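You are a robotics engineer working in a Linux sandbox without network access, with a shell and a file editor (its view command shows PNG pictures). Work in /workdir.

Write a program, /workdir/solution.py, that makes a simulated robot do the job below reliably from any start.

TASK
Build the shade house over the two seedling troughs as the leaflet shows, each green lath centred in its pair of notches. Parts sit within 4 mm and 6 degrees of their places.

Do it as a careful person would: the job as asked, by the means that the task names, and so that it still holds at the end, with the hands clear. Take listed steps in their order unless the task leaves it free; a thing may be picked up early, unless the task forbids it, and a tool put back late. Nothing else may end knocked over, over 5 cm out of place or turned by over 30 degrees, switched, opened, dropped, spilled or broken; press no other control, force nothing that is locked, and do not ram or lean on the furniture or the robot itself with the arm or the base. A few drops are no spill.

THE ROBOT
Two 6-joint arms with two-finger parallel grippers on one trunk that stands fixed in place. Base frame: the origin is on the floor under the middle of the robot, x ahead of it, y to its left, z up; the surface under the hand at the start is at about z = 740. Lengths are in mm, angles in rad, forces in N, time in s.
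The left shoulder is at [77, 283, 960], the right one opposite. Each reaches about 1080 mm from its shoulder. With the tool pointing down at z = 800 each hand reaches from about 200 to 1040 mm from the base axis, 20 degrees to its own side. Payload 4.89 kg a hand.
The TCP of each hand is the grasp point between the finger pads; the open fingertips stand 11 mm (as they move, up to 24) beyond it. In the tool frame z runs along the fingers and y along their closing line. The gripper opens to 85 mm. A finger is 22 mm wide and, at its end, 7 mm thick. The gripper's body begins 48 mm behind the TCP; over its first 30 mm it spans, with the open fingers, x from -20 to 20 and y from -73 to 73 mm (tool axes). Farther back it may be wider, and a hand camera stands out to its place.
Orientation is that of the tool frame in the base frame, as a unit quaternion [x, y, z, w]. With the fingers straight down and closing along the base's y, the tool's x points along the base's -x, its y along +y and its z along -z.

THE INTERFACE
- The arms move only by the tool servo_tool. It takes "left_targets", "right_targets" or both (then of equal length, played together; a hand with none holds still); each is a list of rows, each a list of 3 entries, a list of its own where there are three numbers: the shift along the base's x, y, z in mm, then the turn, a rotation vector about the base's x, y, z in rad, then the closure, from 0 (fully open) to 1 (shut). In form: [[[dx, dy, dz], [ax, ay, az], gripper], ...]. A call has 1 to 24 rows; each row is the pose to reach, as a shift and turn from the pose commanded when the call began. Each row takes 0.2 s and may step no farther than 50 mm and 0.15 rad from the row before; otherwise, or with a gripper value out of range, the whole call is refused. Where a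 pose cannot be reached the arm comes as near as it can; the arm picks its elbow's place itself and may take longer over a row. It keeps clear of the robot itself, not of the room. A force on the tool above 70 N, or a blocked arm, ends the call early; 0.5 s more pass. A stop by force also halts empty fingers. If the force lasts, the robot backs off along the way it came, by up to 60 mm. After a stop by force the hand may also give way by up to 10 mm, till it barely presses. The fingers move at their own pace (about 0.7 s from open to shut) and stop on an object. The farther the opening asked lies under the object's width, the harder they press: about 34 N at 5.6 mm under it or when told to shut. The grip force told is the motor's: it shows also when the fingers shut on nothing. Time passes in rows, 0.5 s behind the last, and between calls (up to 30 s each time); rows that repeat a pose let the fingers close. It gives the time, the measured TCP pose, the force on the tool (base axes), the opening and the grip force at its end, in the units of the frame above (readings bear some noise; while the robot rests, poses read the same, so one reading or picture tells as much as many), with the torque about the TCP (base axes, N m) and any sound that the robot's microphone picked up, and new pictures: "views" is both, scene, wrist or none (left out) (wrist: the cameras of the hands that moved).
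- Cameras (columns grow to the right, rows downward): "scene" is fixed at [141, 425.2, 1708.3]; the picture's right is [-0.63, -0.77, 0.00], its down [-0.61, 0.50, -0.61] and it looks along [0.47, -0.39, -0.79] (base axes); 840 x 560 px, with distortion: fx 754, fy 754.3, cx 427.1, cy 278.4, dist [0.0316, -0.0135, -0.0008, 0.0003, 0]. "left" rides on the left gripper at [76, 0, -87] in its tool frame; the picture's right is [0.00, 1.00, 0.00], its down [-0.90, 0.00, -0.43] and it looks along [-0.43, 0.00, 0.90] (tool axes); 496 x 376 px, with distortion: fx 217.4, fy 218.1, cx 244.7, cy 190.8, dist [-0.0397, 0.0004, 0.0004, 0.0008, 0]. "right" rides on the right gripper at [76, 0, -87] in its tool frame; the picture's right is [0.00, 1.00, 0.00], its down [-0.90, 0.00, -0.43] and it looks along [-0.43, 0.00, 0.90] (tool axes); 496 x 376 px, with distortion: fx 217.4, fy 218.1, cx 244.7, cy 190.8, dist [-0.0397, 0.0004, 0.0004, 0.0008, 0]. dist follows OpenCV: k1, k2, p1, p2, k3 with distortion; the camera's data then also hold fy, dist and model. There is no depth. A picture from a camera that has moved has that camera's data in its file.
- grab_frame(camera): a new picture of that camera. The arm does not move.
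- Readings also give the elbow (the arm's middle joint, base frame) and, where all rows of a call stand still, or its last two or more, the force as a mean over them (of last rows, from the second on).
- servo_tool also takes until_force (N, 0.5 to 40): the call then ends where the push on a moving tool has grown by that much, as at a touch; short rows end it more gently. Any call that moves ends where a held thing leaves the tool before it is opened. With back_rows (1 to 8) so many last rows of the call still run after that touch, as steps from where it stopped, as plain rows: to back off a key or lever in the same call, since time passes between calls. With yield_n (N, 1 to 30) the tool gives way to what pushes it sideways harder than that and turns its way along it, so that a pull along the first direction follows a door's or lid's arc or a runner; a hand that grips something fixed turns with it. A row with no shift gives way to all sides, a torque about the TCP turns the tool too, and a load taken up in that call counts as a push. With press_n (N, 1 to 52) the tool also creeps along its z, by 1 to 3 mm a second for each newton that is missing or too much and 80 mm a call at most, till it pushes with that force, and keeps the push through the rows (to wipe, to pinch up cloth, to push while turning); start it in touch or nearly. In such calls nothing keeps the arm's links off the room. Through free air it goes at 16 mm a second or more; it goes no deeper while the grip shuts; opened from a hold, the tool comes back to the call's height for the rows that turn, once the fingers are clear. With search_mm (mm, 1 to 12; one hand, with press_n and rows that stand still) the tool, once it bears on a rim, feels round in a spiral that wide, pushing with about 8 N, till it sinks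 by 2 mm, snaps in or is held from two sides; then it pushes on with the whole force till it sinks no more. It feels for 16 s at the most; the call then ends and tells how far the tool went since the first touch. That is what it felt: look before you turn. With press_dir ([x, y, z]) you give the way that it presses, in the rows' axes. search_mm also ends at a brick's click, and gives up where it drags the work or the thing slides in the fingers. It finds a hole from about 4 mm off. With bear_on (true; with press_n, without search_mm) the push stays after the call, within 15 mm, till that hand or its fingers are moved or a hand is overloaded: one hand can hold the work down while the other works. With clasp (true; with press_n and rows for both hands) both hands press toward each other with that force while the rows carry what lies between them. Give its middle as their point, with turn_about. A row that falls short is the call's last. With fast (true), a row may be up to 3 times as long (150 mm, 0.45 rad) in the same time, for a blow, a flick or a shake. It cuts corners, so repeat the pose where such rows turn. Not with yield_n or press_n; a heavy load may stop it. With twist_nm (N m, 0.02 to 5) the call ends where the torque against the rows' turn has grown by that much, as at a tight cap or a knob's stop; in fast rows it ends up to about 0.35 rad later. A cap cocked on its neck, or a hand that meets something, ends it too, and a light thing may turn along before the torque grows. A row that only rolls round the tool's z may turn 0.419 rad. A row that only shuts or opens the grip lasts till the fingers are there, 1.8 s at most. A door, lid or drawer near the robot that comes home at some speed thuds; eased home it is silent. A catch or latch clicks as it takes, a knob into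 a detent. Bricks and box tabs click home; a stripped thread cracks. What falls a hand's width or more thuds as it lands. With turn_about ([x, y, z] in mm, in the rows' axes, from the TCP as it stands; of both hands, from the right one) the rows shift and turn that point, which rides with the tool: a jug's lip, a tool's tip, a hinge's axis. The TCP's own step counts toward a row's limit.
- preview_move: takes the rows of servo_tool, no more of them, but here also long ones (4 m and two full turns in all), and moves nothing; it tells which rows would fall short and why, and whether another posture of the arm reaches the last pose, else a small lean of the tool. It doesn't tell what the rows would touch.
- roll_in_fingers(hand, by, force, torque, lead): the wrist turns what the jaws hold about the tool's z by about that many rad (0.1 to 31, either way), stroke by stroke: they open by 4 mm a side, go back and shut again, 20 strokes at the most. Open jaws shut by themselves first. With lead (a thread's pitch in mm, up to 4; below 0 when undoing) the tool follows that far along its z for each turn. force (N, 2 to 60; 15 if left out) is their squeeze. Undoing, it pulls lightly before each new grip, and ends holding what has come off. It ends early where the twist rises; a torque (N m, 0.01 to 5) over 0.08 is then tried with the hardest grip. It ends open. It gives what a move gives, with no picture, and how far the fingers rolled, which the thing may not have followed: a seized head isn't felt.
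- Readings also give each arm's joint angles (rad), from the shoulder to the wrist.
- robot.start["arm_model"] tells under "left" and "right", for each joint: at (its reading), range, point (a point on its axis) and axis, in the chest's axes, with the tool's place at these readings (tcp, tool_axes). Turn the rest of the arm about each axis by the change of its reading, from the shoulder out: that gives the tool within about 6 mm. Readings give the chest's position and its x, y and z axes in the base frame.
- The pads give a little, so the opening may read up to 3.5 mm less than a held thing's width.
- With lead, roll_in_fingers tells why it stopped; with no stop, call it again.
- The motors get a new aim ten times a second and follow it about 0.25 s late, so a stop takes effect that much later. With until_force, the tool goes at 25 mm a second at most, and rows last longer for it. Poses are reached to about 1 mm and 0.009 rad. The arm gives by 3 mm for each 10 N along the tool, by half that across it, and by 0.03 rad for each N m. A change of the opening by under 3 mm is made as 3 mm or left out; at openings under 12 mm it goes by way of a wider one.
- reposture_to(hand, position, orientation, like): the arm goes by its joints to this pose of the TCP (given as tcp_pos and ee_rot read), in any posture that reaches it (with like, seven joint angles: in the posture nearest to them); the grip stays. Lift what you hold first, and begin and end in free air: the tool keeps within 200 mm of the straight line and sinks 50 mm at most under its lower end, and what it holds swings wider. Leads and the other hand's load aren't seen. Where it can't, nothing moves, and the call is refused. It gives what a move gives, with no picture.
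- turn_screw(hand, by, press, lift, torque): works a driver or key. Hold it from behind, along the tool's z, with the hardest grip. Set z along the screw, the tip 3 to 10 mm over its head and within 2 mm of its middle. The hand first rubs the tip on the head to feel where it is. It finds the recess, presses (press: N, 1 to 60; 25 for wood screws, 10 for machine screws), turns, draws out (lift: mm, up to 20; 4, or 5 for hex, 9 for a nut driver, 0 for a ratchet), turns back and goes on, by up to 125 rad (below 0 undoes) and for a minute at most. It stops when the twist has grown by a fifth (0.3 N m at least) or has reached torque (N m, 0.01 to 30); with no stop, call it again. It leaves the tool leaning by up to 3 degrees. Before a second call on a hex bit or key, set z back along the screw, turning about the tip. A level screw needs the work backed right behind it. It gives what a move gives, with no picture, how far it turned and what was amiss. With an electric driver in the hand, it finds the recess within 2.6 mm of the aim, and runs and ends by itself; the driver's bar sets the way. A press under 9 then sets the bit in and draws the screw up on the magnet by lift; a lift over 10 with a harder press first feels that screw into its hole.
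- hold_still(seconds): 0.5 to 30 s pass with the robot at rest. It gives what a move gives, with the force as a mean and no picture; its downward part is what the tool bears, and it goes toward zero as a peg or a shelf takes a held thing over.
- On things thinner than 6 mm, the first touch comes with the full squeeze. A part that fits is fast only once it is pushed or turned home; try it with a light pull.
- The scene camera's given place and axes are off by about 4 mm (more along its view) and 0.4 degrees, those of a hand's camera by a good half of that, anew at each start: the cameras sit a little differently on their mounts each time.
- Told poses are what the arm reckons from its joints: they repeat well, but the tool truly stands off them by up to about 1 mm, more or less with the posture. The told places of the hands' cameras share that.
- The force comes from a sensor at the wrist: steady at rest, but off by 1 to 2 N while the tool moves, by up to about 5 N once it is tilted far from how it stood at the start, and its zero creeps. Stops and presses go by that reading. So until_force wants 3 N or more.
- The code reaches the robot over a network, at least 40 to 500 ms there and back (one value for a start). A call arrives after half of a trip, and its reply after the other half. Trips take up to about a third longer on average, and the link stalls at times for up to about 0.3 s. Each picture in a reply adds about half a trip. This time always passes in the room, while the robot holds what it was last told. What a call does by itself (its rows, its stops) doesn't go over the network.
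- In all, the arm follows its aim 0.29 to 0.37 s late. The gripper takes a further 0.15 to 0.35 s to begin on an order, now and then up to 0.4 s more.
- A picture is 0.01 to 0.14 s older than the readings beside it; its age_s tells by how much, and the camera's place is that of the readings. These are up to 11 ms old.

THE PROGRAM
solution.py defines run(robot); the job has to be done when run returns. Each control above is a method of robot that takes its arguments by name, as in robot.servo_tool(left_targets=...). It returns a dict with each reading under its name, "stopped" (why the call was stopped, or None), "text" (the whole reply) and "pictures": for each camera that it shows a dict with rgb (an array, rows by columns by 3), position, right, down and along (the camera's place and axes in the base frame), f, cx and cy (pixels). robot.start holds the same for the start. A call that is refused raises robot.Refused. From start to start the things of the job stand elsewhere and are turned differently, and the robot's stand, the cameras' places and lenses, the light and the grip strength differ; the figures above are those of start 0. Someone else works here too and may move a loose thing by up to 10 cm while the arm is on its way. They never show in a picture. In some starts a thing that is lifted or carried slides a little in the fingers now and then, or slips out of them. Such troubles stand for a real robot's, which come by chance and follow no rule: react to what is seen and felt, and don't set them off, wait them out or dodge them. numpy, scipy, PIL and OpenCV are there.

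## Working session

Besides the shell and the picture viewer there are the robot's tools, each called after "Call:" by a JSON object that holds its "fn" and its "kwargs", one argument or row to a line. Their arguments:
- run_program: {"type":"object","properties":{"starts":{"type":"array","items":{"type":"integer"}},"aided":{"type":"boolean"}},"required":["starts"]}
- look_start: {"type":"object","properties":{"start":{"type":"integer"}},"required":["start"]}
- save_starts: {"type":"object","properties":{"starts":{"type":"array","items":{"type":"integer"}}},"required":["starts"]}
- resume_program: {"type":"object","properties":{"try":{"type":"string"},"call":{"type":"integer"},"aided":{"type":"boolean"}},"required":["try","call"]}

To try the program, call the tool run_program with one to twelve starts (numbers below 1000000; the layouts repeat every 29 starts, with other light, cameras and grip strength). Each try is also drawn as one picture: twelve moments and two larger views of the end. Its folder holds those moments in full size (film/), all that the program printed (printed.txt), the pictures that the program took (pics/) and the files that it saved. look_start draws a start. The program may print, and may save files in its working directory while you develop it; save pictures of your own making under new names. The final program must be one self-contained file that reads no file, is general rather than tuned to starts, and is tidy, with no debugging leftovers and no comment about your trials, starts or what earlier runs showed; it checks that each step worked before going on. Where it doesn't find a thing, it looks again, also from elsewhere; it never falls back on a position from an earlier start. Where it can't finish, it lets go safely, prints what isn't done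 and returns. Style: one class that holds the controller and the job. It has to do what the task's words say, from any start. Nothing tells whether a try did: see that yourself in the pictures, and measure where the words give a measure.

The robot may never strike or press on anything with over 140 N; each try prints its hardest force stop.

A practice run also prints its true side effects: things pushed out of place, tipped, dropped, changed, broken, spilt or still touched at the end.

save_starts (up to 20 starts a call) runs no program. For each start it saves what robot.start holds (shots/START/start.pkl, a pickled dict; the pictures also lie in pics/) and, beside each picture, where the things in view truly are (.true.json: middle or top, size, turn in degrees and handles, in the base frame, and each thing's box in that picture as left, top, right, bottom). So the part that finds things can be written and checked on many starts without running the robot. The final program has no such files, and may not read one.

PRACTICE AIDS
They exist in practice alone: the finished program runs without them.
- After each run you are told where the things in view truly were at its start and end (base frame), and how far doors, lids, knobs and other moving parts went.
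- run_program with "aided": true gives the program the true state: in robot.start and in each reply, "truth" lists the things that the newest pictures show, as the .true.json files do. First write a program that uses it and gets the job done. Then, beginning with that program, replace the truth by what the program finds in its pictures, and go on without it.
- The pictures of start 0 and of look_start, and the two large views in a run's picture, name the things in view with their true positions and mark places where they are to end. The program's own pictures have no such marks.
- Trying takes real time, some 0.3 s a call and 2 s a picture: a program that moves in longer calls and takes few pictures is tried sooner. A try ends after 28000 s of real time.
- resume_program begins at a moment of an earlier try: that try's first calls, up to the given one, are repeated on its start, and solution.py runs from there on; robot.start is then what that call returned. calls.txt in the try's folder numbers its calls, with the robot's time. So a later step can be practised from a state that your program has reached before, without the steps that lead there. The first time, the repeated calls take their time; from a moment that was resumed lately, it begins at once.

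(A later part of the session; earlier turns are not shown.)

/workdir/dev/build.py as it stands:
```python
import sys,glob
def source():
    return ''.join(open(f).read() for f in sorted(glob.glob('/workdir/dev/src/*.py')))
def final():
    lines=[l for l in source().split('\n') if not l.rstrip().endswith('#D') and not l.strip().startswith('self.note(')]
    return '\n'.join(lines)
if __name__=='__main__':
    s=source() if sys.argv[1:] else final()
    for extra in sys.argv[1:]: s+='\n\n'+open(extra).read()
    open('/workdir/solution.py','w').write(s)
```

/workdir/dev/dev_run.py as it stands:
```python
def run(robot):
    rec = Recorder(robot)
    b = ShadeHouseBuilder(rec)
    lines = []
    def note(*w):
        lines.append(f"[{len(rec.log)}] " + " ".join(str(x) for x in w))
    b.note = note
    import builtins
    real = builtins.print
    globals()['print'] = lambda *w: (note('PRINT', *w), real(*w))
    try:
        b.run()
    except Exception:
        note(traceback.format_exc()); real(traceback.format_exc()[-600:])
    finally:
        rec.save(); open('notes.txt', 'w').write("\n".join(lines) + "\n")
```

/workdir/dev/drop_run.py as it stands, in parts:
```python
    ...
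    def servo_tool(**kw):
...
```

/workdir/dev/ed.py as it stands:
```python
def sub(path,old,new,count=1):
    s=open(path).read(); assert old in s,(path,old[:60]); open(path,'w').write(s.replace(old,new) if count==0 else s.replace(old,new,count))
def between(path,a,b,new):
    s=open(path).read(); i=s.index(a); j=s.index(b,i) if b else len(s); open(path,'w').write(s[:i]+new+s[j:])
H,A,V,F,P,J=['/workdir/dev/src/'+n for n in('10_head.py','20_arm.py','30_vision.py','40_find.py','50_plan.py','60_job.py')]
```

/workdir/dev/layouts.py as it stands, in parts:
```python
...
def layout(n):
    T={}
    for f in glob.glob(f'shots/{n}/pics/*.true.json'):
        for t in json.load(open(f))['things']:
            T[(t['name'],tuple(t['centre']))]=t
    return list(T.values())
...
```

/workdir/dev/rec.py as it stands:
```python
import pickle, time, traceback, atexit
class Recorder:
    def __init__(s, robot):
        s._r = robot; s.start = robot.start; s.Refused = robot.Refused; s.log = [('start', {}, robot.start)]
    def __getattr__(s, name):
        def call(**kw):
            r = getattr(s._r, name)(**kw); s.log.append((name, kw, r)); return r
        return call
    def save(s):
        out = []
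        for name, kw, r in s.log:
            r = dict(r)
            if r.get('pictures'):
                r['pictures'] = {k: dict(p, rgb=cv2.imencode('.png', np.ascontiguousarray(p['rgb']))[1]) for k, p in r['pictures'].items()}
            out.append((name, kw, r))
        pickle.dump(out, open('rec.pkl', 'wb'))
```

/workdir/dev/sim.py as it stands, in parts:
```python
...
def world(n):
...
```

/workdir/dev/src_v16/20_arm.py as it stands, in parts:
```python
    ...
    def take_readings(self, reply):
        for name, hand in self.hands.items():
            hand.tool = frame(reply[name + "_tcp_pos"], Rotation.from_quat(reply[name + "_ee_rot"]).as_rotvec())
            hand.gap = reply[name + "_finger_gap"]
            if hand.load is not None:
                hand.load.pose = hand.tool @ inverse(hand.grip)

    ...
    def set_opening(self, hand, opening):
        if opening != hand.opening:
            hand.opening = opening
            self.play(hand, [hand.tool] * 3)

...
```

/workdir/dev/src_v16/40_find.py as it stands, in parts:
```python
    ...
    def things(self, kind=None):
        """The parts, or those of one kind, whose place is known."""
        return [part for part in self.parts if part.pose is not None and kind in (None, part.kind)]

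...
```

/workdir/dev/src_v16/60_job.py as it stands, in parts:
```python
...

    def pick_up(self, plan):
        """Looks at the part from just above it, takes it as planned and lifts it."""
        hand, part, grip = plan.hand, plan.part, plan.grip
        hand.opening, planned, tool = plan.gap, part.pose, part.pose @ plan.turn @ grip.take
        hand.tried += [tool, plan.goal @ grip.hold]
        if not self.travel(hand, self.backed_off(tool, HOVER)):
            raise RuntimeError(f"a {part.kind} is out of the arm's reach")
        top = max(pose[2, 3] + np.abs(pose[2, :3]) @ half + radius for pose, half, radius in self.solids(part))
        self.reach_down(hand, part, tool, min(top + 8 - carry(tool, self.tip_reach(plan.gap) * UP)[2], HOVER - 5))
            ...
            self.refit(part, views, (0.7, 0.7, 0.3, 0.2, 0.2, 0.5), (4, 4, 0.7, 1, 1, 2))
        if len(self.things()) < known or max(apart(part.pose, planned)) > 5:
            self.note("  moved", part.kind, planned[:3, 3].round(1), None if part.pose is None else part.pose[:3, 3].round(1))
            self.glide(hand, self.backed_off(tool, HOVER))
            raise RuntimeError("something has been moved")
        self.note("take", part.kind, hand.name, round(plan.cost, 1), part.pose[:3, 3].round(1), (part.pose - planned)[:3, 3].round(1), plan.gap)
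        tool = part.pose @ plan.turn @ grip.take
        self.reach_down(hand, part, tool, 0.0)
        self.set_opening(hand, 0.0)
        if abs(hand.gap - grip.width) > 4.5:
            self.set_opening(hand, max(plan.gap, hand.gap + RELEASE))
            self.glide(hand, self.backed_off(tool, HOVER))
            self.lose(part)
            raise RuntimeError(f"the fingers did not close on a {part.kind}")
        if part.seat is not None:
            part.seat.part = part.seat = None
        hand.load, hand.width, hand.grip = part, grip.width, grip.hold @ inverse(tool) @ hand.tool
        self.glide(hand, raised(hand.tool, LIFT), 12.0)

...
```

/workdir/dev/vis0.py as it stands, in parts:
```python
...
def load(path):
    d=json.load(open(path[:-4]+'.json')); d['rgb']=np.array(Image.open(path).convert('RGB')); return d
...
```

Call:
{"fn": "run_program", "kwargs": {
  "starts": [2001,2002,2003,2004,2005,2006,2007,2008,2009,2010],
  "aided": false
}}

```text
start 2001: the program ran to its end; ended at 812 s after 388 calls; force stops 0; side effects: none; picture: runs/029_start2001/film.png
truly, at the start (base frame, mm): seedling trough middle [495.0, 376.0, 772.0], turned 87.0 degrees; seedling trough middle [607.0, 340.0, 772.0], turned 87.0 degrees; round post middle [725.0, 388.0, 825.0], turned -90.0 degrees; round post middle [725.0, 328.0, 825.0], turned -90.0 degrees; round post middle [725.0, 268.0, 825.0], turned -90.0 degrees; round post middle [725.0, 208.0, 825.0], turned -90.0 degrees; notched beam middle [549.0, -2.0, 761.0], turned -90.0 degrees; notched beam middle [496.0, -2.0, 761.0], turned -90.0 degrees; green lath middle [645.0, -182.0, 757.0], turned -90.0 degrees; green lath middle [645.0, -226.0, 757.0], turned -90.0 degrees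; green lath middle [645.0, -270.0, 757.0], turned -90.0 degrees; green lath middle [645.0, -314.0, 757.0], turned -90.0 degrees; green lath middle [645.0, -358.0, 757.0], turned -90.0 degrees; green lath middle [645.0, -402.0, 757.0], turned -90.0 degrees; shade house leaflet middle [929.0, -90.0, 873.0], turned -88.0 degrees; black potting board middle [625.0, -2.0, 755.0], turned -90.0 degrees
truly, at the end (base frame, mm): seedling trough middle [642.0, -2.0, 786.0], turned -90.0 degrees; seedling trough middle [718.0, -2.0, 786.0], turned -90.0 degrees; round post middle [610.0, -124.0, 827.0], turned -135.0 degrees; round post middle [750.0, 120.0, 827.0], turned -105.0 degrees; round post middle [750.0, -124.0, 827.0], turned -120.0 degrees; round post middle [610.0, 120.0, 827.0], turned -105.0 degrees; notched beam middle [750.0, -2.0, 891.0], turned -90.0 degrees; notched beam middle [610.0, -2.0, 891.0], turned -90.0 degrees; green lath middle [680.0, -94.0, 899.0], turned -90.0 degrees; green lath middle [680.0, 17.0, 899.0], turned -90.0 degrees; green lath middle [680.0, 90.0, 899.0], turned -90.0 degrees; green lath middle [680.0, 53.0, 899.0], turned -90.0 degrees; green lath middle [679.0, -20.0, 899.0], turned -90.0 degrees; green lath middle [680.0, -57.0, 899.0], turned -90.0 degrees
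Setback: something has been moved
Setback: a beam slipped out of the fingers
The shade house is built.

start 2002: the program ran to its end; ended at 615 s after 338 calls; force stops 0; side effects: none; picture: runs/029_start2002/film.png
truly, at the start (base frame, mm): seedling trough middle [558.0, 310.0, 772.0], turned -96.0 degrees; seedling trough middle [644.0, 256.0, 772.0], turned 73.0 degrees; round post middle [725.0, 338.0, 825.0], turned -90.0 degrees; round post middle [725.0, 278.0, 825.0], turned -90.0 degrees; round post middle [725.0, 218.0, 825.0], turned -90.0 degrees; round post middle [725.0, 158.0, 825.0], turned -90.0 degrees; notched beam middle [549.0, -52.0, 761.0], turned -90.0 degrees; notched beam middle [496.0, -52.0, 761.0], turned -90.0 degrees; green lath middle [645.0, -232.0, 757.0], turned -90.0 degrees; green lath middle [511.0, -372.0, 757.0], turned -175.0 degrees; green lath middle [645.0, -320.0, 757.0], turned -90.0 degrees; green lath middle [645.0, -364.0, 757.0], turned -90.0 degrees; green lath middle [645.0, -408.0, 757.0], turned -90.0 degrees; green lath middle [645.0, -452.0, 757.0], turned -90.0 degrees; shade house floor middle [680.0, -52.0, 762.0], turned -90.0 degrees; black potting board middle [625.0, -52.0, 755.0], turned -90.0 degrees
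truly, at the end (base frame, mm): seedling trough middle [642.0, -52.0, 786.0], turned 90.0 degrees; seedling trough middle [718.0, -52.0, 786.0], turned -90.0 degrees; round post middle [610.0, -174.0, 827.0], turned -135.0 degrees; round post middle [750.0, 70.0, 827.0], turned -105.0 degrees; round post middle [610.0, 70.0, 827.0], turned -105.0 degrees; round post middle [750.0, -174.0, 827.0], turned -120.0 degrees; notched beam middle [610.0, -52.0, 891.0], turned -90.0 degrees; notched beam middle [750.0, -52.0, 891.0], turned -90.0 degrees; green lath middle [679.0, -144.0, 899.0], turned -90.0 degrees; green lath middle [680.0, -107.0, 899.0], turned -90.0 degrees; green lath middle [679.0, 40.0, 899.0], turned -90.0 degrees; green lath middle [680.0, 3.0, 899.0], turned -90.0 degrees; green lath middle [680.0, -34.0, 899.0], turned -90.0 degrees; green lath middle [680.0, -70.0, 899.0], turned -90.0 degrees
The shade house is built.

start 2003: the program ran to its end; ended at 746 s after 391 calls; force stops 0; side effects: none; picture: runs/029_start2003/film.png
truly, at the start (base frame, mm): seedling trough middle [528.0, 448.0, 772.0], turned 40.0 degrees; seedling trough middle [598.0, 305.0, 772.0], turned -14.0 degrees; round post middle [725.0, 438.0, 825.0], turned -90.0 degrees; round post middle [725.0, 378.0, 825.0], turned -90.0 degrees; round post middle [725.0, 318.0, 825.0], turned -90.0 degrees; round post middle [725.0, 258.0, 825.0], turned -90.0 degrees; notched beam middle [549.0, 48.0, 761.0], turned -90.0 degrees; notched beam middle [441.0, 87.0, 751.0], turned -93.0 degrees; green lath middle [645.0, -132.0, 757.0], turned -90.0 degrees; green lath middle [645.0, -176.0, 757.0], turned -90.0 degrees; green lath middle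 [645.0, -220.0, 757.0], turned -90.0 degrees; green lath middle [645.0, -264.0, 757.0], turned -90.0 degrees; green lath middle [645.0, -308.0, 757.0], turned -90.0 degrees; green lath middle [656.0, -354.0, 757.0], turned -90.0 degrees; shade house floor middle [680.0, 48.0, 762.0], turned -90.0 degrees; black potting board middle [625.0, 48.0, 755.0], turned -90.0 degrees
truly, at the end (base frame, mm): seedling trough middle [642.0, 48.0, 786.0], turned -90.0 degrees; seedling trough middle [718.0, 48.0, 786.0], turned -90.0 degrees; round post middle [750.0, -74.0, 827.0], turned -90.0 degrees; round post middle [610.0, 170.0, 827.0], turned -120.0 degrees; round post middle [610.0, -74.0, 827.0], turned -120.0 degrees; round post middle [750.0, 170.0, 827.0], turned -105.0 degrees; notched beam middle [750.0, 48.0, 891.0], turned -90.0 degrees; notched beam middle [610.0, 48.0, 891.0], turned 90.0 degrees; green lath middle [680.0, -44.0, 899.0], turned -90.0 degrees; green lath middle [680.0, 140.0, 899.0], turned -90.0 degrees; green lath middle [680.0, 29.0, 899.0], turned -90.0 degrees; green lath middle [680.0, 66.0, 899.0], turned -90.0 degrees; green lath middle [680.0, 103.0, 899.0], turned -90.0 degrees; green lath middle [680.0, -7.0, 899.0], turned -90.0 degrees
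Setback: something has been moved
The shade house is built.

start 2004: the program ran to its end; ended at 613 s after 335 calls; force stops 0; side effects: none; picture: runs/029_start2004/film.png
truly, at the start (base frame, mm): seedling trough middle [431.0, 314.0, 772.0], turned 76.0 degrees; seedling trough middle [535.0, 298.0, 772.0], turned -90.0 degrees; round post middle [625.0, 388.0, 825.0], turned -90.0 degrees; round post middle [625.0, 328.0, 825.0], turned -90.0 degrees; round post middle [625.0, 268.0, 825.0], turned -90.0 degrees; round post middle [625.0, 208.0, 825.0], turned -90.0 degrees; notched beam middle [449.0, -2.0, 761.0], turned -90.0 degrees; notched beam middle [396.0, -2.0, 761.0], turned -90.0 degrees; green lath middle [545.0, -182.0, 757.0], turned -90.0 degrees; green lath middle [545.0, -226.0, 757.0], turned -90.0 degrees; green lath middle [545.0, -270.0, 757.0], turned -90.0 degrees; green lath middle [545.0, -314.0, 757.0], turned -90.0 degrees; green lath middle [545.0, -358.0, 757.0], turned -90.0 degrees; green lath middle [545.0, -402.0, 757.0], turned -90.0 degrees; shade house floor middle [580.0, -2.0, 762.0], turned -90.0 degrees; black potting board middle [525.0, -2.0, 755.0], turned -90.0 degrees
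truly, at the end (base frame, mm): seedling trough middle [618.0, -2.0, 786.0], turned -90.0 degrees; seedling trough middle [542.0, -2.0, 786.0], turned 90.0 degrees; round post middle [510.0, -124.0, 827.0], turned -150.0 degrees; round post middle [650.0, 120.0, 827.0], turned -105.0 degrees; round post middle [650.0, -124.0, 827.0], turned -120.0 degrees; round post middle [510.0, 120.0, 827.0], turned -90.0 degrees; notched beam middle [510.0, -2.0, 891.0], turned -90.0 degrees; notched beam middle [650.0, -3.0, 891.0], turned -90.0 degrees; green lath middle [580.0, -94.0, 899.0], turned -90.0 degrees; green lath middle [580.0, 16.0, 899.0], turned -90.0 degrees; green lath middle [580.0, 90.0, 899.0], turned -90.0 degrees; green lath middle [580.0, 53.0, 899.0], turned -90.0 degrees; green lath middle [580.0, -21.0, 899.0], turned -90.0 degrees; green lath middle [579.0, -57.0, 899.0], turned -90.0 degrees
The shade house is built.

start 2005: the program ran to its end; ended at 598 s after 352 calls; force stops 0; side effects: none; picture: runs/029_start2005/film.png
truly, at the start (base frame, mm): seedling trough middle [393.0, 325.0, 772.0], turned 60.0 degrees; seedling trough middle [710.0, 365.0, 768.0], turned 116.0 degrees; round post middle [625.0, 438.0, 825.0], turned -90.0 degrees; round post middle [625.0, 378.0, 825.0], turned -90.0 degrees; round post middle [625.0, 318.0, 825.0], turned -90.0 degrees; round post middle [625.0, 258.0, 825.0], turned -90.0 degrees; notched beam middle [449.0, 48.0, 761.0], turned -90.0 degrees; notched beam middle [396.0, 48.0, 761.0], turned -90.0 degrees; green lath middle [545.0, -132.0, 757.0], turned -90.0 degrees; green lath middle [545.0, -176.0, 757.0], turned -90.0 degrees; green lath middle [545.0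, -220.0, 757.0], turned -90.0 degrees; green lath middle [545.0, -264.0, 757.0], turned -90.0 degrees; green lath middle [545.0, -308.0, 757.0], turned -90.0 degrees; green lath middle [545.0, -352.0, 757.0], turned -90.0 degrees; shade house floor middle [580.0, 48.0, 762.0], turned -90.0 degrees; shade house leaflet middle [803.0, 40.0, 873.0], turned -90.0 degrees
truly, at the end (base frame, mm): seedling trough middle [618.0, 48.0, 786.0], turned -90.0 degrees; seedling trough middle [542.0, 48.0, 786.0], turned 90.0 degrees; round post middle [650.0, -74.0, 827.0], turned -135.0 degrees; round post middle [510.0, 170.0, 827.0], turned -120.0 degrees; round post middle [510.0, -74.0, 827.0], turned -120.0 degrees; round post middle [650.0, 170.0, 827.0], turned -105.0 degrees; notched beam middle [510.0, 48.0, 891.0], turned -90.0 degrees; notched beam middle [651.0, 48.0, 891.0], turned -90.0 degrees; green lath middle [580.0, -44.0, 899.0], turned -90.0 degrees; green lath middle [580.0, 140.0, 899.0], turned -90.0 degrees; green lath middle [580.0, -8.0, 899.0], turned -90.0 degrees; green lath middle [580.0, 29.0, 899.0], turned -90.0 degrees; green lath middle [580.0, 103.0, 899.0], turned -90.0 degrees; green lath middle [580.0, 66.0, 899.0], turned -90.0 degrees
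The shade house is built.

start 2006: the program ran to its end; ended at 631 s after 349 calls; force stops 0; side effects: none; picture: runs/029_start2006/film.png
truly, at the start (base frame, mm): seedling trough middle [600.0, 455.0, 772.0], turned 109.0 degrees; seedling trough middle [660.0, 335.0, 772.0], turned -2.0 degrees; round post middle [775.0, 438.0, 825.0], turned -90.0 degrees; round post middle [775.0, 378.0, 825.0], turned -90.0 degrees; round post middle [775.0, 318.0, 825.0], turned -90.0 degrees; round post middle [775.0, 258.0, 825.0], turned -90.0 degrees; notched beam middle [599.0, 48.0, 761.0], turned -90.0 degrees; notched beam middle [546.0, 48.0, 761.0], turned -90.0 degrees; green lath middle [695.0, -132.0, 757.0], turned -90.0 degrees; green lath middle [695.0, -176.0, 757.0], turned -90.0 degrees; green lath middle [695.0, -220.0, 757.0], turned -90.0 degrees; green lath middle [695.0, -264.0, 757.0], turned -90.0 degrees; green lath middle [695.0, -308.0, 757.0], turned -90.0 degrees; green lath middle [530.0, -210.0, 757.0], turned -166.0 degrees; shade house floor middle [730.0, 48.0, 762.0], turned -90.0 degrees; black potting board middle [675.0, 48.0, 755.0], turned -90.0 degrees
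truly, at the end (base frame, mm): seedling trough middle [692.0, 48.0, 786.0], turned 90.0 degrees; seedling trough middle [768.0, 48.0, 786.0], turned -90.0 degrees; round post middle [660.0, -74.0, 827.0], turned -135.0 degrees; round post middle [660.0, 170.0, 827.0], turned -105.0 degrees; round post middle [800.0, 171.0, 827.0], turned -105.0 degrees; round post middle [800.0, -74.0, 827.0], turned -120.0 degrees; notched beam middle [660.0, 48.0, 891.0], turned -90.0 degrees; notched beam middle [800.0, 48.0, 891.0], turned -90.0 degrees; green lath middle [730.0, -44.0, 899.0], turned -90.0 degrees; green lath middle [730.0, 103.0, 899.0], turned -90.0 degrees; green lath middle [730.0, -7.0, 899.0], turned -90.0 degrees; green lath middle [729.0, 30.0, 899.0], turned -90.0 degrees; green lath middle [730.0, 66.0, 899.0], turned -90.0 degrees; green lath middle [730.0, 140.0, 899.0], turned -90.0 degrees
The shade house is built.

start 2007: the program ran to its end; ended at 743 s after 402 calls; force stops 0; side effects: none; picture: runs/029_start2007/film.png
truly, at the start (base frame, mm): seedling trough middle [481.0, 296.0, 772.0], turned 78.0 degrees; seedling trough middle [585.0, 348.0, 772.0], turned -90.0 degrees; round post middle [675.0, 438.0, 825.0], turned -90.0 degrees; round post middle [675.0, 378.0, 825.0], turned -90.0 degrees; round post middle [675.0, 318.0, 825.0], turned -90.0 degrees; round post middle [675.0, 258.0, 825.0], turned -90.0 degrees; notched beam middle [499.0, 48.0, 761.0], turned -90.0 degrees; notched beam middle [446.0, 48.0, 761.0], turned -90.0 degrees; green lath middle [595.0, -132.0, 757.0], turned -90.0 degrees; green lath middle [595.0, -176.0, 757.0], turned -90.0 degrees; green lath middle [595.0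, -220.0, 757.0], turned -90.0 degrees; green lath middle [595.0, -264.0, 757.0], turned -90.0 degrees; green lath middle [595.0, -308.0, 757.0], turned -90.0 degrees; green lath middle [595.0, -352.0, 757.0], turned -90.0 degrees; shade house floor middle [630.0, 48.0, 762.0], turned -90.0 degrees; black potting board middle [575.0, 48.0, 755.0], turned -90.0 degrees
truly, at the end (base frame, mm): seedling trough middle [668.0, 48.0, 786.0], turned -90.0 degrees; seedling trough middle [592.0, 48.0, 786.0], turned 90.0 degrees; round post middle [700.0, -74.0, 827.0], turned -135.0 degrees; round post middle [560.0, 170.0, 827.0], turned -120.0 degrees; round post middle [560.0, -74.0, 827.0], turned -120.0 degrees; round post middle [700.0, 170.0, 827.0], turned -105.0 degrees; notched beam middle [560.0, 48.0, 891.0], turned -90.0 degrees; notched beam middle [700.0, 48.0, 891.0], turned -90.0 degrees; green lath middle [630.0, -44.0, 899.0], turned -90.0 degrees; green lath middle [630.0, -7.0, 899.0], turned -90.0 degrees; green lath middle [630.0, 66.0, 899.0], turned -90.0 degrees; green lath middle [630.0, 103.0, 899.0], turned -90.0 degrees; green lath middle [629.0, 140.0, 899.0], turned -90.0 degrees; green lath middle [630.0, 30.0, 899.0], turned -90.0 degrees
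Setback: something has been moved
The shade house is built.

start 2008: the program ran to its end; ended at 654 s after 381 calls; force stops 0; side effects: none; picture: runs/029_start2008/film.png
truly, at the start (base frame, mm): seedling trough middle [542.0, 397.0, 772.0], turned -100.0 degrees; seedling trough middle [691.0, 316.0, 772.0], turned -102.0 degrees; round post middle [775.0, 438.0, 825.0], turned -90.0 degrees; round post middle [775.0, 378.0, 825.0], turned -90.0 degrees; round post middle [775.0, 318.0, 825.0], turned -90.0 degrees; round post middle [775.0, 258.0, 825.0], turned -90.0 degrees; notched beam middle [599.0, 48.0, 761.0], turned -90.0 degrees; notched beam middle [529.0, 134.0, 761.0], turned 79.0 degrees; green lath middle [695.0, -132.0, 757.0], turned -90.0 degrees; green lath middle [695.0, -176.0, 757.0], turned -90.0 degrees; green lath middle [695.0, -220.0, 757.0], turned -90.0 degrees; green lath middle [695.0, -264.0, 757.0], turned -90.0 degrees; green lath middle [695.0, -308.0, 757.0], turned -90.0 degrees; green lath middle [695.0, -352.0, 757.0], turned -90.0 degrees; black potting board middle [675.0, 48.0, 755.0], turned -90.0 degrees; shade house floor middle [730.0, 48.0, 762.0], turned -90.0 degrees
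truly, at the end (base frame, mm): seedling trough middle [692.0, 48.0, 786.0], turned 90.0 degrees; seedling trough middle [768.0, 48.0, 786.0], turned 90.0 degrees; round post middle [660.0, -74.0, 827.0], turned -135.0 degrees; round post middle [660.0, 170.0, 827.0], turned -121.0 degrees; round post middle [800.0, -74.0, 827.0], turned -137.0 degrees; round post middle [800.0, 170.0, 827.0], turned -105.0 degrees; notched beam middle [800.0, 48.0, 891.0], turned -90.0 degrees; notched beam middle [660.0, 48.0, 891.0], turned 90.0 degrees; green lath middle [729.0, 103.0, 899.0], turned 90.0 degrees; green lath middle [730.0, 140.0, 899.0], turned -90.0 degrees; green lath middle [730.0, -44.0, 899.0], turned -90.0 degrees; green lath middle [729.0, 29.0, 899.0], turned -90.0 degrees; green lath middle [730.0, 66.0, 899.0], turned -90.0 degrees; green lath middle [730.0, -8.0, 899.0], turned -90.0 degrees
Setback: something has been moved
The shade house is built.

start 2009: the program ran to its end; ended at 937 s after 442 calls; force stops 1, the hardest at 89 N; side effects: none; picture: runs/029_start2009/film.png
truly, at the start (base frame, mm): seedling trough middle [471.0, 496.0, 772.0], turned 60.0 degrees; seedling trough middle [606.0, 472.0, 772.0], turned -92.0 degrees; round post middle [675.0, 488.0, 825.0], turned -90.0 degrees; round post middle [675.0, 428.0, 825.0], turned -90.0 degrees; round post middle [675.0, 368.0, 825.0], turned -90.0 degrees; round post middle [675.0, 308.0, 825.0], turned -90.0 degrees; notched beam middle [499.0, 98.0, 761.0], turned -90.0 degrees; notched beam middle [446.0, 98.0, 761.0], turned -90.0 degrees; green lath middle [595.0, -82.0, 757.0], turned -90.0 degrees; green lath middle [595.0, -126.0, 757.0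], turned -90.0 degrees; green lath middle [595.0, -170.0, 757.0], turned -90.0 degrees; green lath middle [721.0, -180.0, 757.0], turned 178.0 degrees; green lath middle [595.0, -258.0, 757.0], turned -90.0 degrees; green lath middle [687.0, -338.0, 755.0], turned -100.0 degrees; black potting board middle [575.0, 98.0, 755.0], turned -90.0 degrees; shade house floor middle [630.0, 98.0, 762.0], turned -90.0 degrees
truly, at the end (base frame, mm): seedling trough middle [668.0, 98.0, 786.0], turned -90.0 degrees; seedling trough middle [592.0, 98.0, 786.0], turned 90.0 degrees; round post middle [560.0, -24.0, 827.0], turned -134.0 degrees; round post middle [700.0, -24.0, 827.0], turned -135.0 degrees; round post middle [560.0, 220.0, 827.0], turned -105.0 degrees; round post middle [700.0, 220.0, 827.0], turned -90.0 degrees; notched beam middle [560.0, 98.0, 891.0], turned -90.0 degrees; notched beam middle [701.0, 98.0, 891.0], turned -90.0 degrees; green lath middle [629.0, 79.0, 899.0], turned 90.0 degrees; green lath middle [630.0, 190.0, 899.0], turned -90.0 degrees; green lath middle [630.0, 153.0, 899.0], turned -90.0 degrees; green lath middle [630.0, 43.0, 899.0], turned 90.0 degrees; green lath middle [630.0, 116.0, 899.0], turned -90.0 degrees; green lath middle [630.0, 6.0, 899.0], turned -90.0 degrees
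Setback: something has been moved
Setback: the fingers did not close on a lath
The shade house is built.

start 2010: the program ran to its end; ended at 638 s after 368 calls; force stops 0; side effects: none; picture: runs/029_start2010/film.png
truly, at the start (base frame, mm): seedling trough middle [426.0, 448.0, 772.0], turned 143.0 degrees; seedling trough middle [559.0, 297.0, 772.0], turned 76.0 degrees; round post middle [625.0, 438.0, 825.0], turned -90.0 degrees; round post middle [625.0, 378.0, 825.0], turned -90.0 degrees; round post middle [625.0, 318.0, 825.0], turned -90.0 degrees; round post middle [625.0, 258.0, 825.0], turned -90.0 degrees; notched beam middle [449.0, 48.0, 761.0], turned -90.0 degrees; notched beam middle [367.0, -17.0, 761.0], turned 96.0 degrees; green lath middle [545.0, -132.0, 757.0], turned -90.0 degrees; green lath middle [545.0, -176.0, 757.0], turned -90.0 degrees; green lath middle [545.0, -220.0, 757.0], turned -90.0 degrees; green lath middle [545.0, -264.0, 757.0], turned -90.0 degrees; green lath middle [545.0, -308.0, 757.0], turned -90.0 degrees; green lath middle [545.0, -352.0, 757.0], turned -90.0 degrees; shade house floor middle [580.0, 48.0, 762.0], turned -90.0 degrees; black potting board middle [525.0, 48.0, 755.0], turned -90.0 degrees
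truly, at the end (base frame, mm): seedling trough middle [618.0, 48.0, 786.0], turned 90.0 degrees; seedling trough middle [542.0, 48.0, 786.0], turned 90.0 degrees; round post middle [650.0, -74.0, 827.0], turned -135.0 degrees; round post middle [510.0, 170.0, 827.0], turned -120.0 degrees; round post middle [650.0, 170.0, 827.0], turned -105.0 degrees; round post middle [510.0, -74.0, 827.0], turned -121.0 degrees; notched beam middle [510.0, 48.0, 891.0], turned -90.0 degrees; notched beam middle [651.0, 48.0, 891.0], turned 90.0 degrees; green lath middle [581.0, -44.0, 899.0], turned -90.0 degrees; green lath middle [579.0, 140.0, 899.0], turned -90.0 degrees; green lath middle [579.0, 30.0, 899.0], turned -90.0 degrees; green lath middle [580.0, 103.0, 899.0], turned -90.0 degrees; green lath middle [580.0, 66.0, 899.0], turned -90.0 degrees; green lath middle [580.0, -7.0, 899.0], turned -90.0 degrees
Setback: something has been moved
The shade house is built.
```

```bash
cd /workdir; cp solution.py dev/final_v16.py; ls runs/029_start2009 runs/029_start2009/film; ls runs/029_start2009/pics | grep png | tr '\n' ' ' | cut -c1-1500; echo; awk 'NF>4' runs/029_start2009/calls.txt | head; cat runs/029_start2009/printed.txt
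```

```text
runs/029_start2009:
calls.txt
film
film.png
pics
printed.txt
solution.py

runs/029_start2009/film:
00_0s.png
01_24s.png
02_61s.png
03_87s.png
04_145s.png
05_207s.png
06_264s.png
07_399s.png
08_497s.png
09_616s.png
10_871s.png
11_937s.png
000_left.png 000_right.png 000_scene.png 009_left.png 013_left.png 016_left.png 020_left.png 024_left.png 028_left.png 032_left.png 036_left.png 042_right.png 046_right.png 050_right.png 054_right.png 058_right.png 062_right.png 066_right.png 074_left.png 084_left.png 091_left.png 099_left.png 110_left.png 117_left.png 123_left.png 132_left.png 135_left.png 142_left.png 146_left.png 153_left.png 156_left.png 163_left.png 166_left.png 170_left.png 173_left.png 176_left.png 180_left.png 183_left.png 186_left.png 189_left.png 194_left.png 203_left.png 206_left.png 212_left.png 218_left.png 224_left.png 227_left.png 234_left.png 239_left.png 247_left.png 253_left.png 258_left.png 266_left.png 270_left.png 277_left.png 282_left.png 290_left.png 296_left.png 301_left.png 309_left.png 315_left.png 320_right.png 329_right.png 335_right.png 338_right.png 341_right.png 345_right.png 348_right.png 352_right.png 355_right.png 358_right.png 361_right.png 368_left.png 377_left.png 383_left.png 389_right.png 393_right.png 396_right.png 399_right.png 402_right.png 406_right.png 409_right.png 412_right.png 415_right.png 419_right.png 426_right.png 433_right.png 437_right.png 444_right.png 447_right.png 450_right.png 454_right.png 457_right.png 460_right.png 464_right.png 471_right.png 477_right.png 480_right.png 484_right.png 487_right.png 490_right.png 

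Setback: something has been moved
Setback: the fingers did not close on a lath
The shade house is built.
```

View /workdir/runs/029_start2009/film.png

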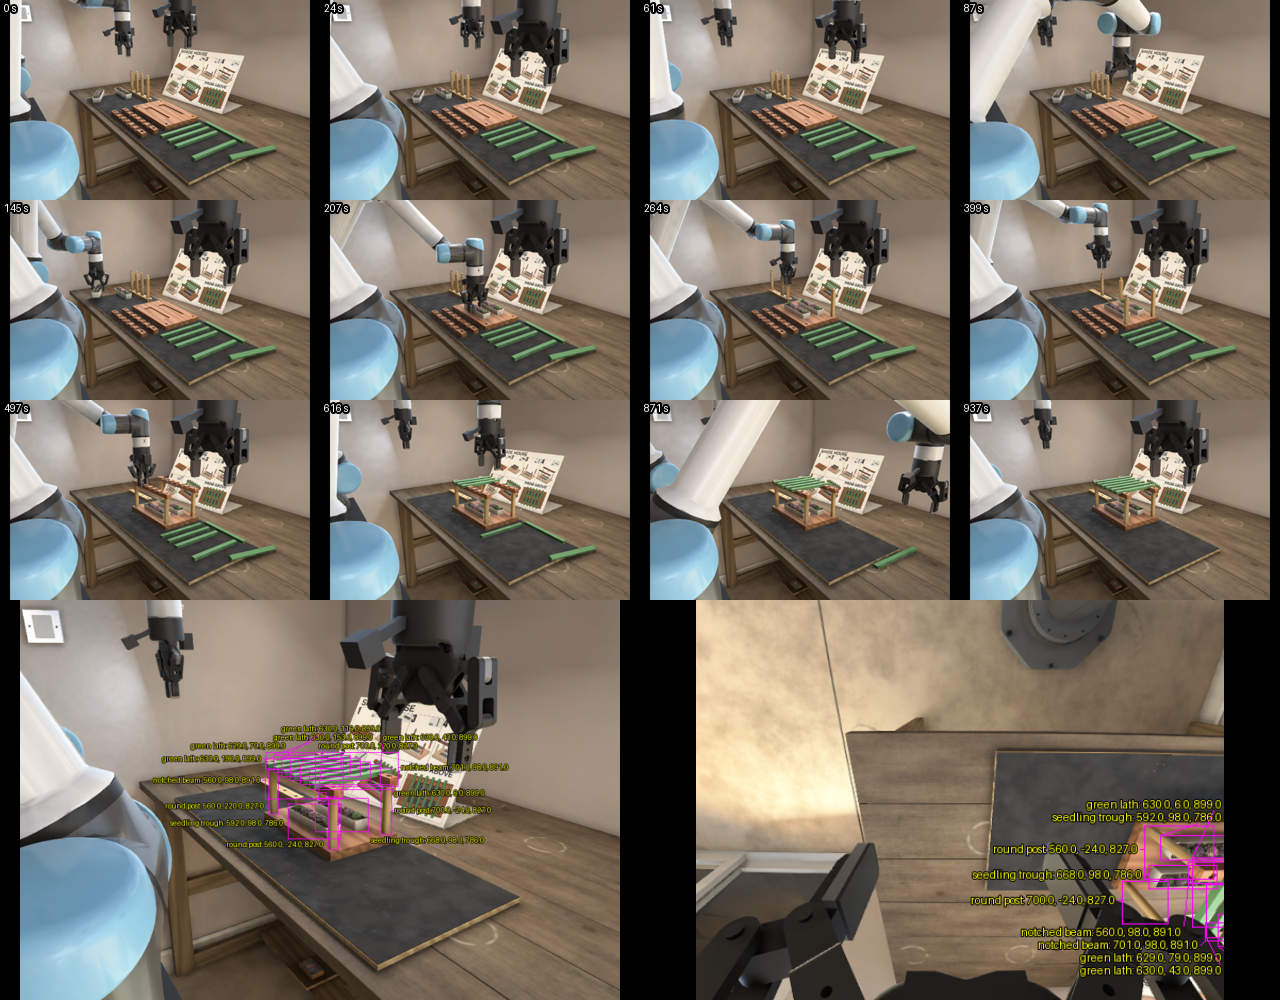

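```bash
cd /workdir; awk '/grab_frame/{printf "%s@%s ",$1,$2}' runs/029_start2009/calls.txt | tr ' ' '\n' | tail -34 | tr '\n' ' '; echo; cd runs/029_start2009/pics; python - <<'EOF'
import json,glob
for f in sorted(glob.glob('*.json'))[-26:]:
    d=json.load(open(f)); print(f[:3],[round(x) for x in d['position']],end='; ')
EOF
```

```text
306@620.9 309@652.5 312@656.0 315@659.4 318@663.0 325@684.5 333@701.7 339@711.8 344@723.9 348@731.2 351@735.3 354@740.5 357@743.9 360@770.7 363@774.2 366@777.6 369@780.8 373@794.1 380@807.6 386@817.6 390@827.9 397@839.1 400@843.0 403@846.4 406@872.3 409@875.5 412@878.8 416@889.7 423@901.3 429@910.9 432@915.5 435@918.8 438@922.3 441@925.9 
389 [718, -271, 881]; 393 [754, -180, 1106]; 396 [668, -96, 1106]; 399 [584, -179, 1107]; 402 [669, -264, 1106]; 406 [646, -163, 1003]; 409 [582, -98, 1003]; 412 [519, -162, 1003]; 415 [583, -226, 1004]; 419 [624, -268, 880]; 426 [522, 43, 1030]; 433 [522, 40, 1071]; 437 [618, -348, 890]; 444 [715, -344, 1106]; 447 [631, -259, 1106]; 450 [546, -343, 1106]; 454 [693, -353, 992]; 457 [629, -289, 992]; 460 [566, -352, 992]; 464 [614, -350, 880]; 471 [557, 5, 1047]; 477 [558, 4, 1087]; 480 [646, 97, 1118]; 484 [574, 168, 1118]; 487 [504, 96, 1118]; 490 [574, 26, 1118]; 
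```

```bash
cd /workdir; sed -n 388,397p runs/029_start2009/calls.txt; cat > solution.py <<'EOF'
import numpy as np
def show(r):
    print(r['right_tcp_pos'], r['right_ee_rot'], r['right_finger_gap'], r['right_wrist_force'], r['stopped'])
def run(robot):
    show(robot.start)
    r = robot.grab_frame(camera='right'); r2 = robot.grab_frame(camera='scene')
    print([t for t in r.get('truth', []) if 'lath' in t['name'] and t['centre'][2] < 800])
    r = robot.servo_tool(right_targets=[[[0, 0, 0], [0, 0, 0], 1.0]] * 3, views='wrist'); show(r); print(r['text'][:600])
    print([t for t in r.get('truth', []) if 'lath' in t['name'] and t['centre'][2] < 800])
EOF
```

```text
388 826.4 s servo_tool
389 827.5 s servo_tool
390 827.9 s grab_frame
391 830.4 s servo_tool
392 832.0 s servo_tool
393 834.1 s servo_tool
394 835.5 s servo_tool
395 837.6 s servo_tool
396 838.7 s servo_tool
397 839.1 s grab_frame
```

Call:
{"fn": "resume_program", "kwargs": {
  "try": "029_start2009",
  "call": 391,
  "aided": true
}}

```text
start 2009: the program ran to its end; ended at 834 s after 3 calls; force stops 0; side effects: shade lath is still touched; picture: runs/030_start2009/film.png
truly, at the start (base frame, mm): seedling trough middle [471.0, 496.0, 772.0], turned 60.0 degrees; seedling trough middle [606.0, 472.0, 772.0], turned -92.0 degrees; round post middle [675.0, 488.0, 825.0], turned -90.0 degrees; round post middle [675.0, 428.0, 825.0], turned -90.0 degrees; round post middle [675.0, 368.0, 825.0], turned -90.0 degrees; round post middle [675.0, 308.0, 825.0], turned -90.0 degrees; notched beam middle [499.0, 98.0, 761.0], turned -90.0 degrees; notched beam middle [446.0, 98.0, 761.0], turned -90.0 degrees; green lath middle [595.0, -82.0, 757.0], turned -90.0 degrees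; green lath middle [595.0, -126.0, 757.0], turned -90.0 degrees; green lath middle [595.0, -170.0, 757.0], turned -90.0 degrees; green lath middle [721.0, -180.0, 757.0], turned 178.0 degrees; green lath middle [595.0, -258.0, 757.0], turned -90.0 degrees; green lath middle [687.0, -338.0, 755.0], turned -100.0 degrees; black potting board middle [575.0, 98.0, 755.0], turned -90.0 degrees; shade house floor middle [630.0, 98.0, 762.0], turned -90.0 degrees
truly, at the end (base frame, mm): seedling trough middle [668.0, 98.0, 786.0], turned -90.0 degrees; seedling trough middle [592.0, 98.0, 786.0], turned 90.0 degrees; round post middle [560.0, -24.0, 827.0], turned -134.0 degrees; round post middle [700.0, -24.0, 827.0], turned -135.0 degrees; round post middle [560.0, 220.0, 827.0], turned -105.0 degrees; round post middle [700.0, 220.0, 827.0], turned -90.0 degrees; notched beam middle [560.0, 98.0, 891.0], turned -90.0 degrees; notched beam middle [701.0, 98.0, 891.0], turned -90.0 degrees; green lath middle [629.0, 79.0, 899.0], turned 90.0 degrees; green lath middle [630.0, 190.0, 899.0], turned -90.0 degrees; green lath middle [630.0, 153.0, 899.0], turned -90.0 degrees; green lath middle [630.0, 43.0, 899.0], turned 90.0 degrees; green lath middle [630.0, 116.0, 899.0], turned -90.0 degrees; green lath middle [686.0, -343.0, 753.0], turned -97.0 degrees; shade house floor middle [630.0, 98.0, 762.0], turned -90.0 degrees
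[687.5, -344.9, 778.6] [0.072, 0.995, 0.055, -0.029] 22.1 [-0.6, -0.5, 1.1] None
[{'name': 'green lath', 'centre': [687.0, -339.0, 755.0], 'size': [16.0, 200.0, 11.0], 'yaw': -100.0, 'tilt': 25, 'foot_top_z': [740.0, 770.0]}]
[687.8, -345.1, 783.7] [0.071, 0.995, 0.058, -0.028] 0.0 [-1.8, 0.1, 13.9] None
time: 833.6
left_tcp_pos: [399.3, 399.9, 1060.0]
left_ee_rot: [-0.001, 1.0, 0.0, 0.0]
left_wrist_force: [-0.4, -0.1, -0.5]
left_mean force: [-0.53, -0.21, -0.43]
left_moment: [-0.01, -0.05, -0.01]
left_finger_gap: 22.1
left_gripper_force: 0.1
left_joint angles: [-0.344, -0.428, 0.0, 2.112, 1.684, 1.573, -0.342]
left_elbow: [-103.2, 354.0, 1346.8]
right_tcp_pos: [687.8, -345.1, 783.7]
right_ee_rot: [0.071, 0.995, 0.058, -0.028]
right_wrist_force: [-1.8, 0.1, 13.9]
right_mean force: [-1.6, -0.15, 9.84]
right_moment: [0.06, -0.05, 0.01]
right_finger_gap: 0.0
right_gripper_force: 24.8
right_joint 
[{'name': 'green lath', 'centre': [686.0, -343.0, 753.0], 'size': [16.0, 200.0, 11.0], 'yaw': -97.0, 'tilt': 23, 'foot_top_z': [740.0, 766.0]}]
```

```bash
cd /workdir; cat > solution.py <<'EOF'
import numpy as np
def show(r):
    print(r['right_tcp_pos'], r['right_finger_gap'], r['right_gripper_force'], r['right_wrist_force'], r['stopped'])
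def run(robot):
    r = robot.servo_tool(right_targets=[[[0, 0, 0], [0, 0, 0], 1.0]] * 3); show(r)
EOF
cd dev; cat > t32.py <<'EOF'
from sim import *
b=world(8); p=min(b.things('lath'),key=lambda p:p.pose[1,3]); print(p.pose.round(2)); print([t for t in layout(8) if 'lath' in t['name']][-1])
EOF
python t32.py; ls ../runs | grep -E "start(8|37|66|95|124|153)$"; grep -h "take lath" ../runs/*start{8,37,124}/notes.txt | grep " -3[34]" | cut -c1-120
```

```text
006_start8
007_start37
011_start124
012_start124
[338] take lath right 11.8 [ 686.8 -335.8  753.9] [-0.1  2.5  1.3] 22.0
[369] take lath right 7.7 [ 684.2 -336.9  758.8] [-2.4  0.   3.8] 27.0Traceback (most recent call last):
  File "/workdir/dev/t32.py", line 2, in <module>
    b=world(8); p=min(b.things('lath'),key=lambda p:p.pose[1,3]); print(p.pose.round(2)); print([t for t in layout(8) if 'lath' in t['name']][-1])
  File "/workdir/dev/sim.py", line 6, in world
    L=layout(n); f=np.array([t for t in L if 'floor' in t['name']][0]['centre'])
                            ~~~~~~~~~~~~~~~~~~~~~~~~~~~~~~~~~~~~~~^^^
IndexError: list index out of range
grep: ../runs/*start8/notes.txt: No such file or directory
grep: ../runs/*start37/notes.txt: No such file or directory
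```

Call:
{"fn": "resume_program", "kwargs": {
  "try": "029_start2009",
  "call": 391,
  "aided": true
}}

```text
start 2009: the program ran to its end; ended at 832 s after 1 calls; force stops 1, the hardest at 89 N; side effects: none; picture: runs/031_start2009/film.png
truly, at the start (base frame, mm): seedling trough middle [471.0, 496.0, 772.0], turned 60.0 degrees; seedling trough middle [606.0, 472.0, 772.0], turned -92.0 degrees; round post middle [675.0, 488.0, 825.0], turned -90.0 degrees; round post middle [675.0, 428.0, 825.0], turned -90.0 degrees; round post middle [675.0, 368.0, 825.0], turned -90.0 degrees; round post middle [675.0, 308.0, 825.0], turned -90.0 degrees; notched beam middle [499.0, 98.0, 761.0], turned -90.0 degrees; notched beam middle [446.0, 98.0, 761.0], turned -90.0 degrees; green lath middle [595.0, -82.0, 757.0], turned -90.0 degrees; green lath middle [595.0, -126.0, 757.0], turned -90.0 degrees; green lath middle [595.0, -170.0, 757.0], turned -90.0 degrees; green lath middle [721.0, -180.0, 757.0], turned 178.0 degrees; green lath middle [595.0, -258.0, 757.0], turned -90.0 degrees; green lath middle [687.0, -338.0, 755.0], turned -100.0 degrees; black potting board middle [575.0, 98.0, 755.0], turned -90.0 degrees; shade house floor middle [630.0, 98.0, 762.0], turned -90.0 degrees
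truly, at the end (base frame, mm): seedling trough middle [668.0, 98.0, 786.0], turned -90.0 degrees; seedling trough middle [592.0, 98.0, 786.0], turned 90.0 degrees; round post middle [560.0, -24.0, 827.0], turned -134.0 degrees; round post middle [700.0, -24.0, 827.0], turned -135.0 degrees; round post middle [560.0, 220.0, 827.0], turned -105.0 degrees; round post middle [700.0, 220.0, 827.0], turned -90.0 degrees; notched beam middle [560.0, 98.0, 891.0], turned -90.0 degrees; notched beam middle [701.0, 98.0, 891.0], turned -90.0 degrees; green lath middle [629.0, 79.0, 899.0], turned 90.0 degrees; green lath middle [630.0, 190.0, 899.0], turned -90.0 degrees; green lath middle [630.0, 153.0, 899.0], turned -90.0 degrees; green lath middle [630.0, 43.0, 899.0], turned 90.0 degrees; green lath middle [630.0, 116.0, 899.0], turned -90.0 degrees; green lath middle [685.0, -351.0, 745.0], turned -91.0 degrees; shade house floor middle [630.0, 98.0, 762.0], turned -90.0 degrees
[688.0, -345.5, 784.0] 0.0 24.9 [-0.1, -0.4, 0.7] stopped in row 1 (right hand): the force on the tool passed its limit at 89 N (the readings are from after the stop); the commanded pose is now the measured one
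```

```bash
cd /workdir; cat > solution.py <<'EOF'
import numpy as np
def show(r):
    print(r['time'], r['right_tcp_pos'], r['right_finger_gap'], r['right_gripper_force'], r['right_wrist_force'], r['stopped'])
def run(robot):
    for gap in (18.5, 15.2, 12, 8.5):
        r = robot.servo_tool(right_targets=[[[0, 0, 0], [0, 0, 0], 1 - gap / 85]] * 2); show(r)
    r = robot.servo_tool(right_targets=[[[0, 0, 0], [0, 0, 0], 1.0]] * 2); show(r)
EOF
```

```text
(no output)
```

Call:
{"fn": "resume_program", "kwargs": {
  "try": "029_start2009",
  "call": 391,
  "aided": true
}}

```text
start 2009: the program ran to its end; ended at 844 s after 5 calls; force stops 0; side effects: shade lath is still touched; picture: runs/032_start2009/film.png
truly, at the start (base frame, mm): seedling trough middle [471.0, 496.0, 772.0], turned 60.0 degrees; seedling trough middle [606.0, 472.0, 772.0], turned -92.0 degrees; round post middle [675.0, 488.0, 825.0], turned -90.0 degrees; round post middle [675.0, 428.0, 825.0], turned -90.0 degrees; round post middle [675.0, 368.0, 825.0], turned -90.0 degrees; round post middle [675.0, 308.0, 825.0], turned -90.0 degrees; notched beam middle [499.0, 98.0, 761.0], turned -90.0 degrees; notched beam middle [446.0, 98.0, 761.0], turned -90.0 degrees; green lath middle [595.0, -82.0, 757.0], turned -90.0 degrees; green lath middle [595.0, -126.0, 757.0], turned -90.0 degrees; green lath middle [595.0, -170.0, 757.0], turned -90.0 degrees; green lath middle [721.0, -180.0, 757.0], turned 178.0 degrees; green lath middle [595.0, -258.0, 757.0], turned -90.0 degrees; green lath middle [687.0, -338.0, 755.0], turned -100.0 degrees; black potting board middle [575.0, 98.0, 755.0], turned -90.0 degrees; shade house floor middle [630.0, 98.0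, 762.0], turned -90.0 degrees
truly, at the end (base frame, mm): seedling trough middle [668.0, 98.0, 786.0], turned -90.0 degrees; seedling trough middle [592.0, 98.0, 786.0], turned 90.0 degrees; round post middle [560.0, -24.0, 827.0], turned -134.0 degrees; round post middle [700.0, -24.0, 827.0], turned -135.0 degrees; round post middle [560.0, 220.0, 827.0], turned -105.0 degrees; round post middle [700.0, 220.0, 827.0], turned -90.0 degrees; notched beam middle [560.0, 98.0, 891.0], turned -90.0 degrees; notched beam middle [701.0, 98.0, 891.0], turned -90.0 degrees; green lath middle [629.0, 79.0, 899.0], turned 90.0 degrees; green lath middle [630.0, 190.0, 899.0], turned -90.0 degrees; green lath middle [630.0, 153.0, 899.0], turned -90.0 degrees; green lath middle [630.0, 43.0, 899.0], turned 90.0 degrees; green lath middle [630.0, 116.0, 899.0], turned -90.0 degrees; green lath middle [686.0, -345.0, 753.0], turned -98.0 degrees; shade house floor middle [630.0, 98.0, 762.0], turned -90.0 degrees
832.4 [687.5, -345.0, 778.7] 18.8 0.1 [-0.2, -0.3, 1.2] None
834.4 [687.5, -345.5, 779.4] 15.2 0.8 [-0.7, -0.8, 3.8] None
836.2 [687.5, -345.7, 780.9] 9.9 3.3 [1.0, -1.4, 5.2] None
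838.0 [688.1, -345.5, 782.3] 5.9 8.0 [0.5, -0.4, 8.9] None
844.2 [688.0, -345.6, 781.9] 5.6 7.2 [0.3, -0.5, 8.1] None
```

```bash
cd /workdir/dev; python - <<'EOF'
from ed import *
sub(A,'''            hand.gap = reply[name + "_finger_gap"]
''','''            hand.gap, hand.squeeze = reply[name + "_finger_gap"], reply[name + "_gripper_force"]
''')
sub(J,'''    def pick_up(self, plan):''','''    def close_on(self, hand, width):
        """Shuts the fingers by steps, lest they wedge on a corner; tells whether they hold a thing this wide."""
        for opening in (width - 0.5, width - 4.5):
            self.set_opening(hand, opening)
            self.note("  close", round(opening, 1), hand.gap, hand.squeeze)
        if hand.squeeze < 10:
            return False
        self.set_opening(hand, 0.0)
        return abs(hand.gap - width) < 4.5

    def pick_up(self, plan):''')
sub(J,'''        self.set_opening(hand, 0.0)
        if abs(hand.gap - grip.width) > 4.5:
''','''        if not self.close_on(hand, grip.width):
''')
EOF
cd ..; python dev/build.py dev/rec.py dev/dev_run.py; python -m py_compile solution.py
```

```text
(no output)
```

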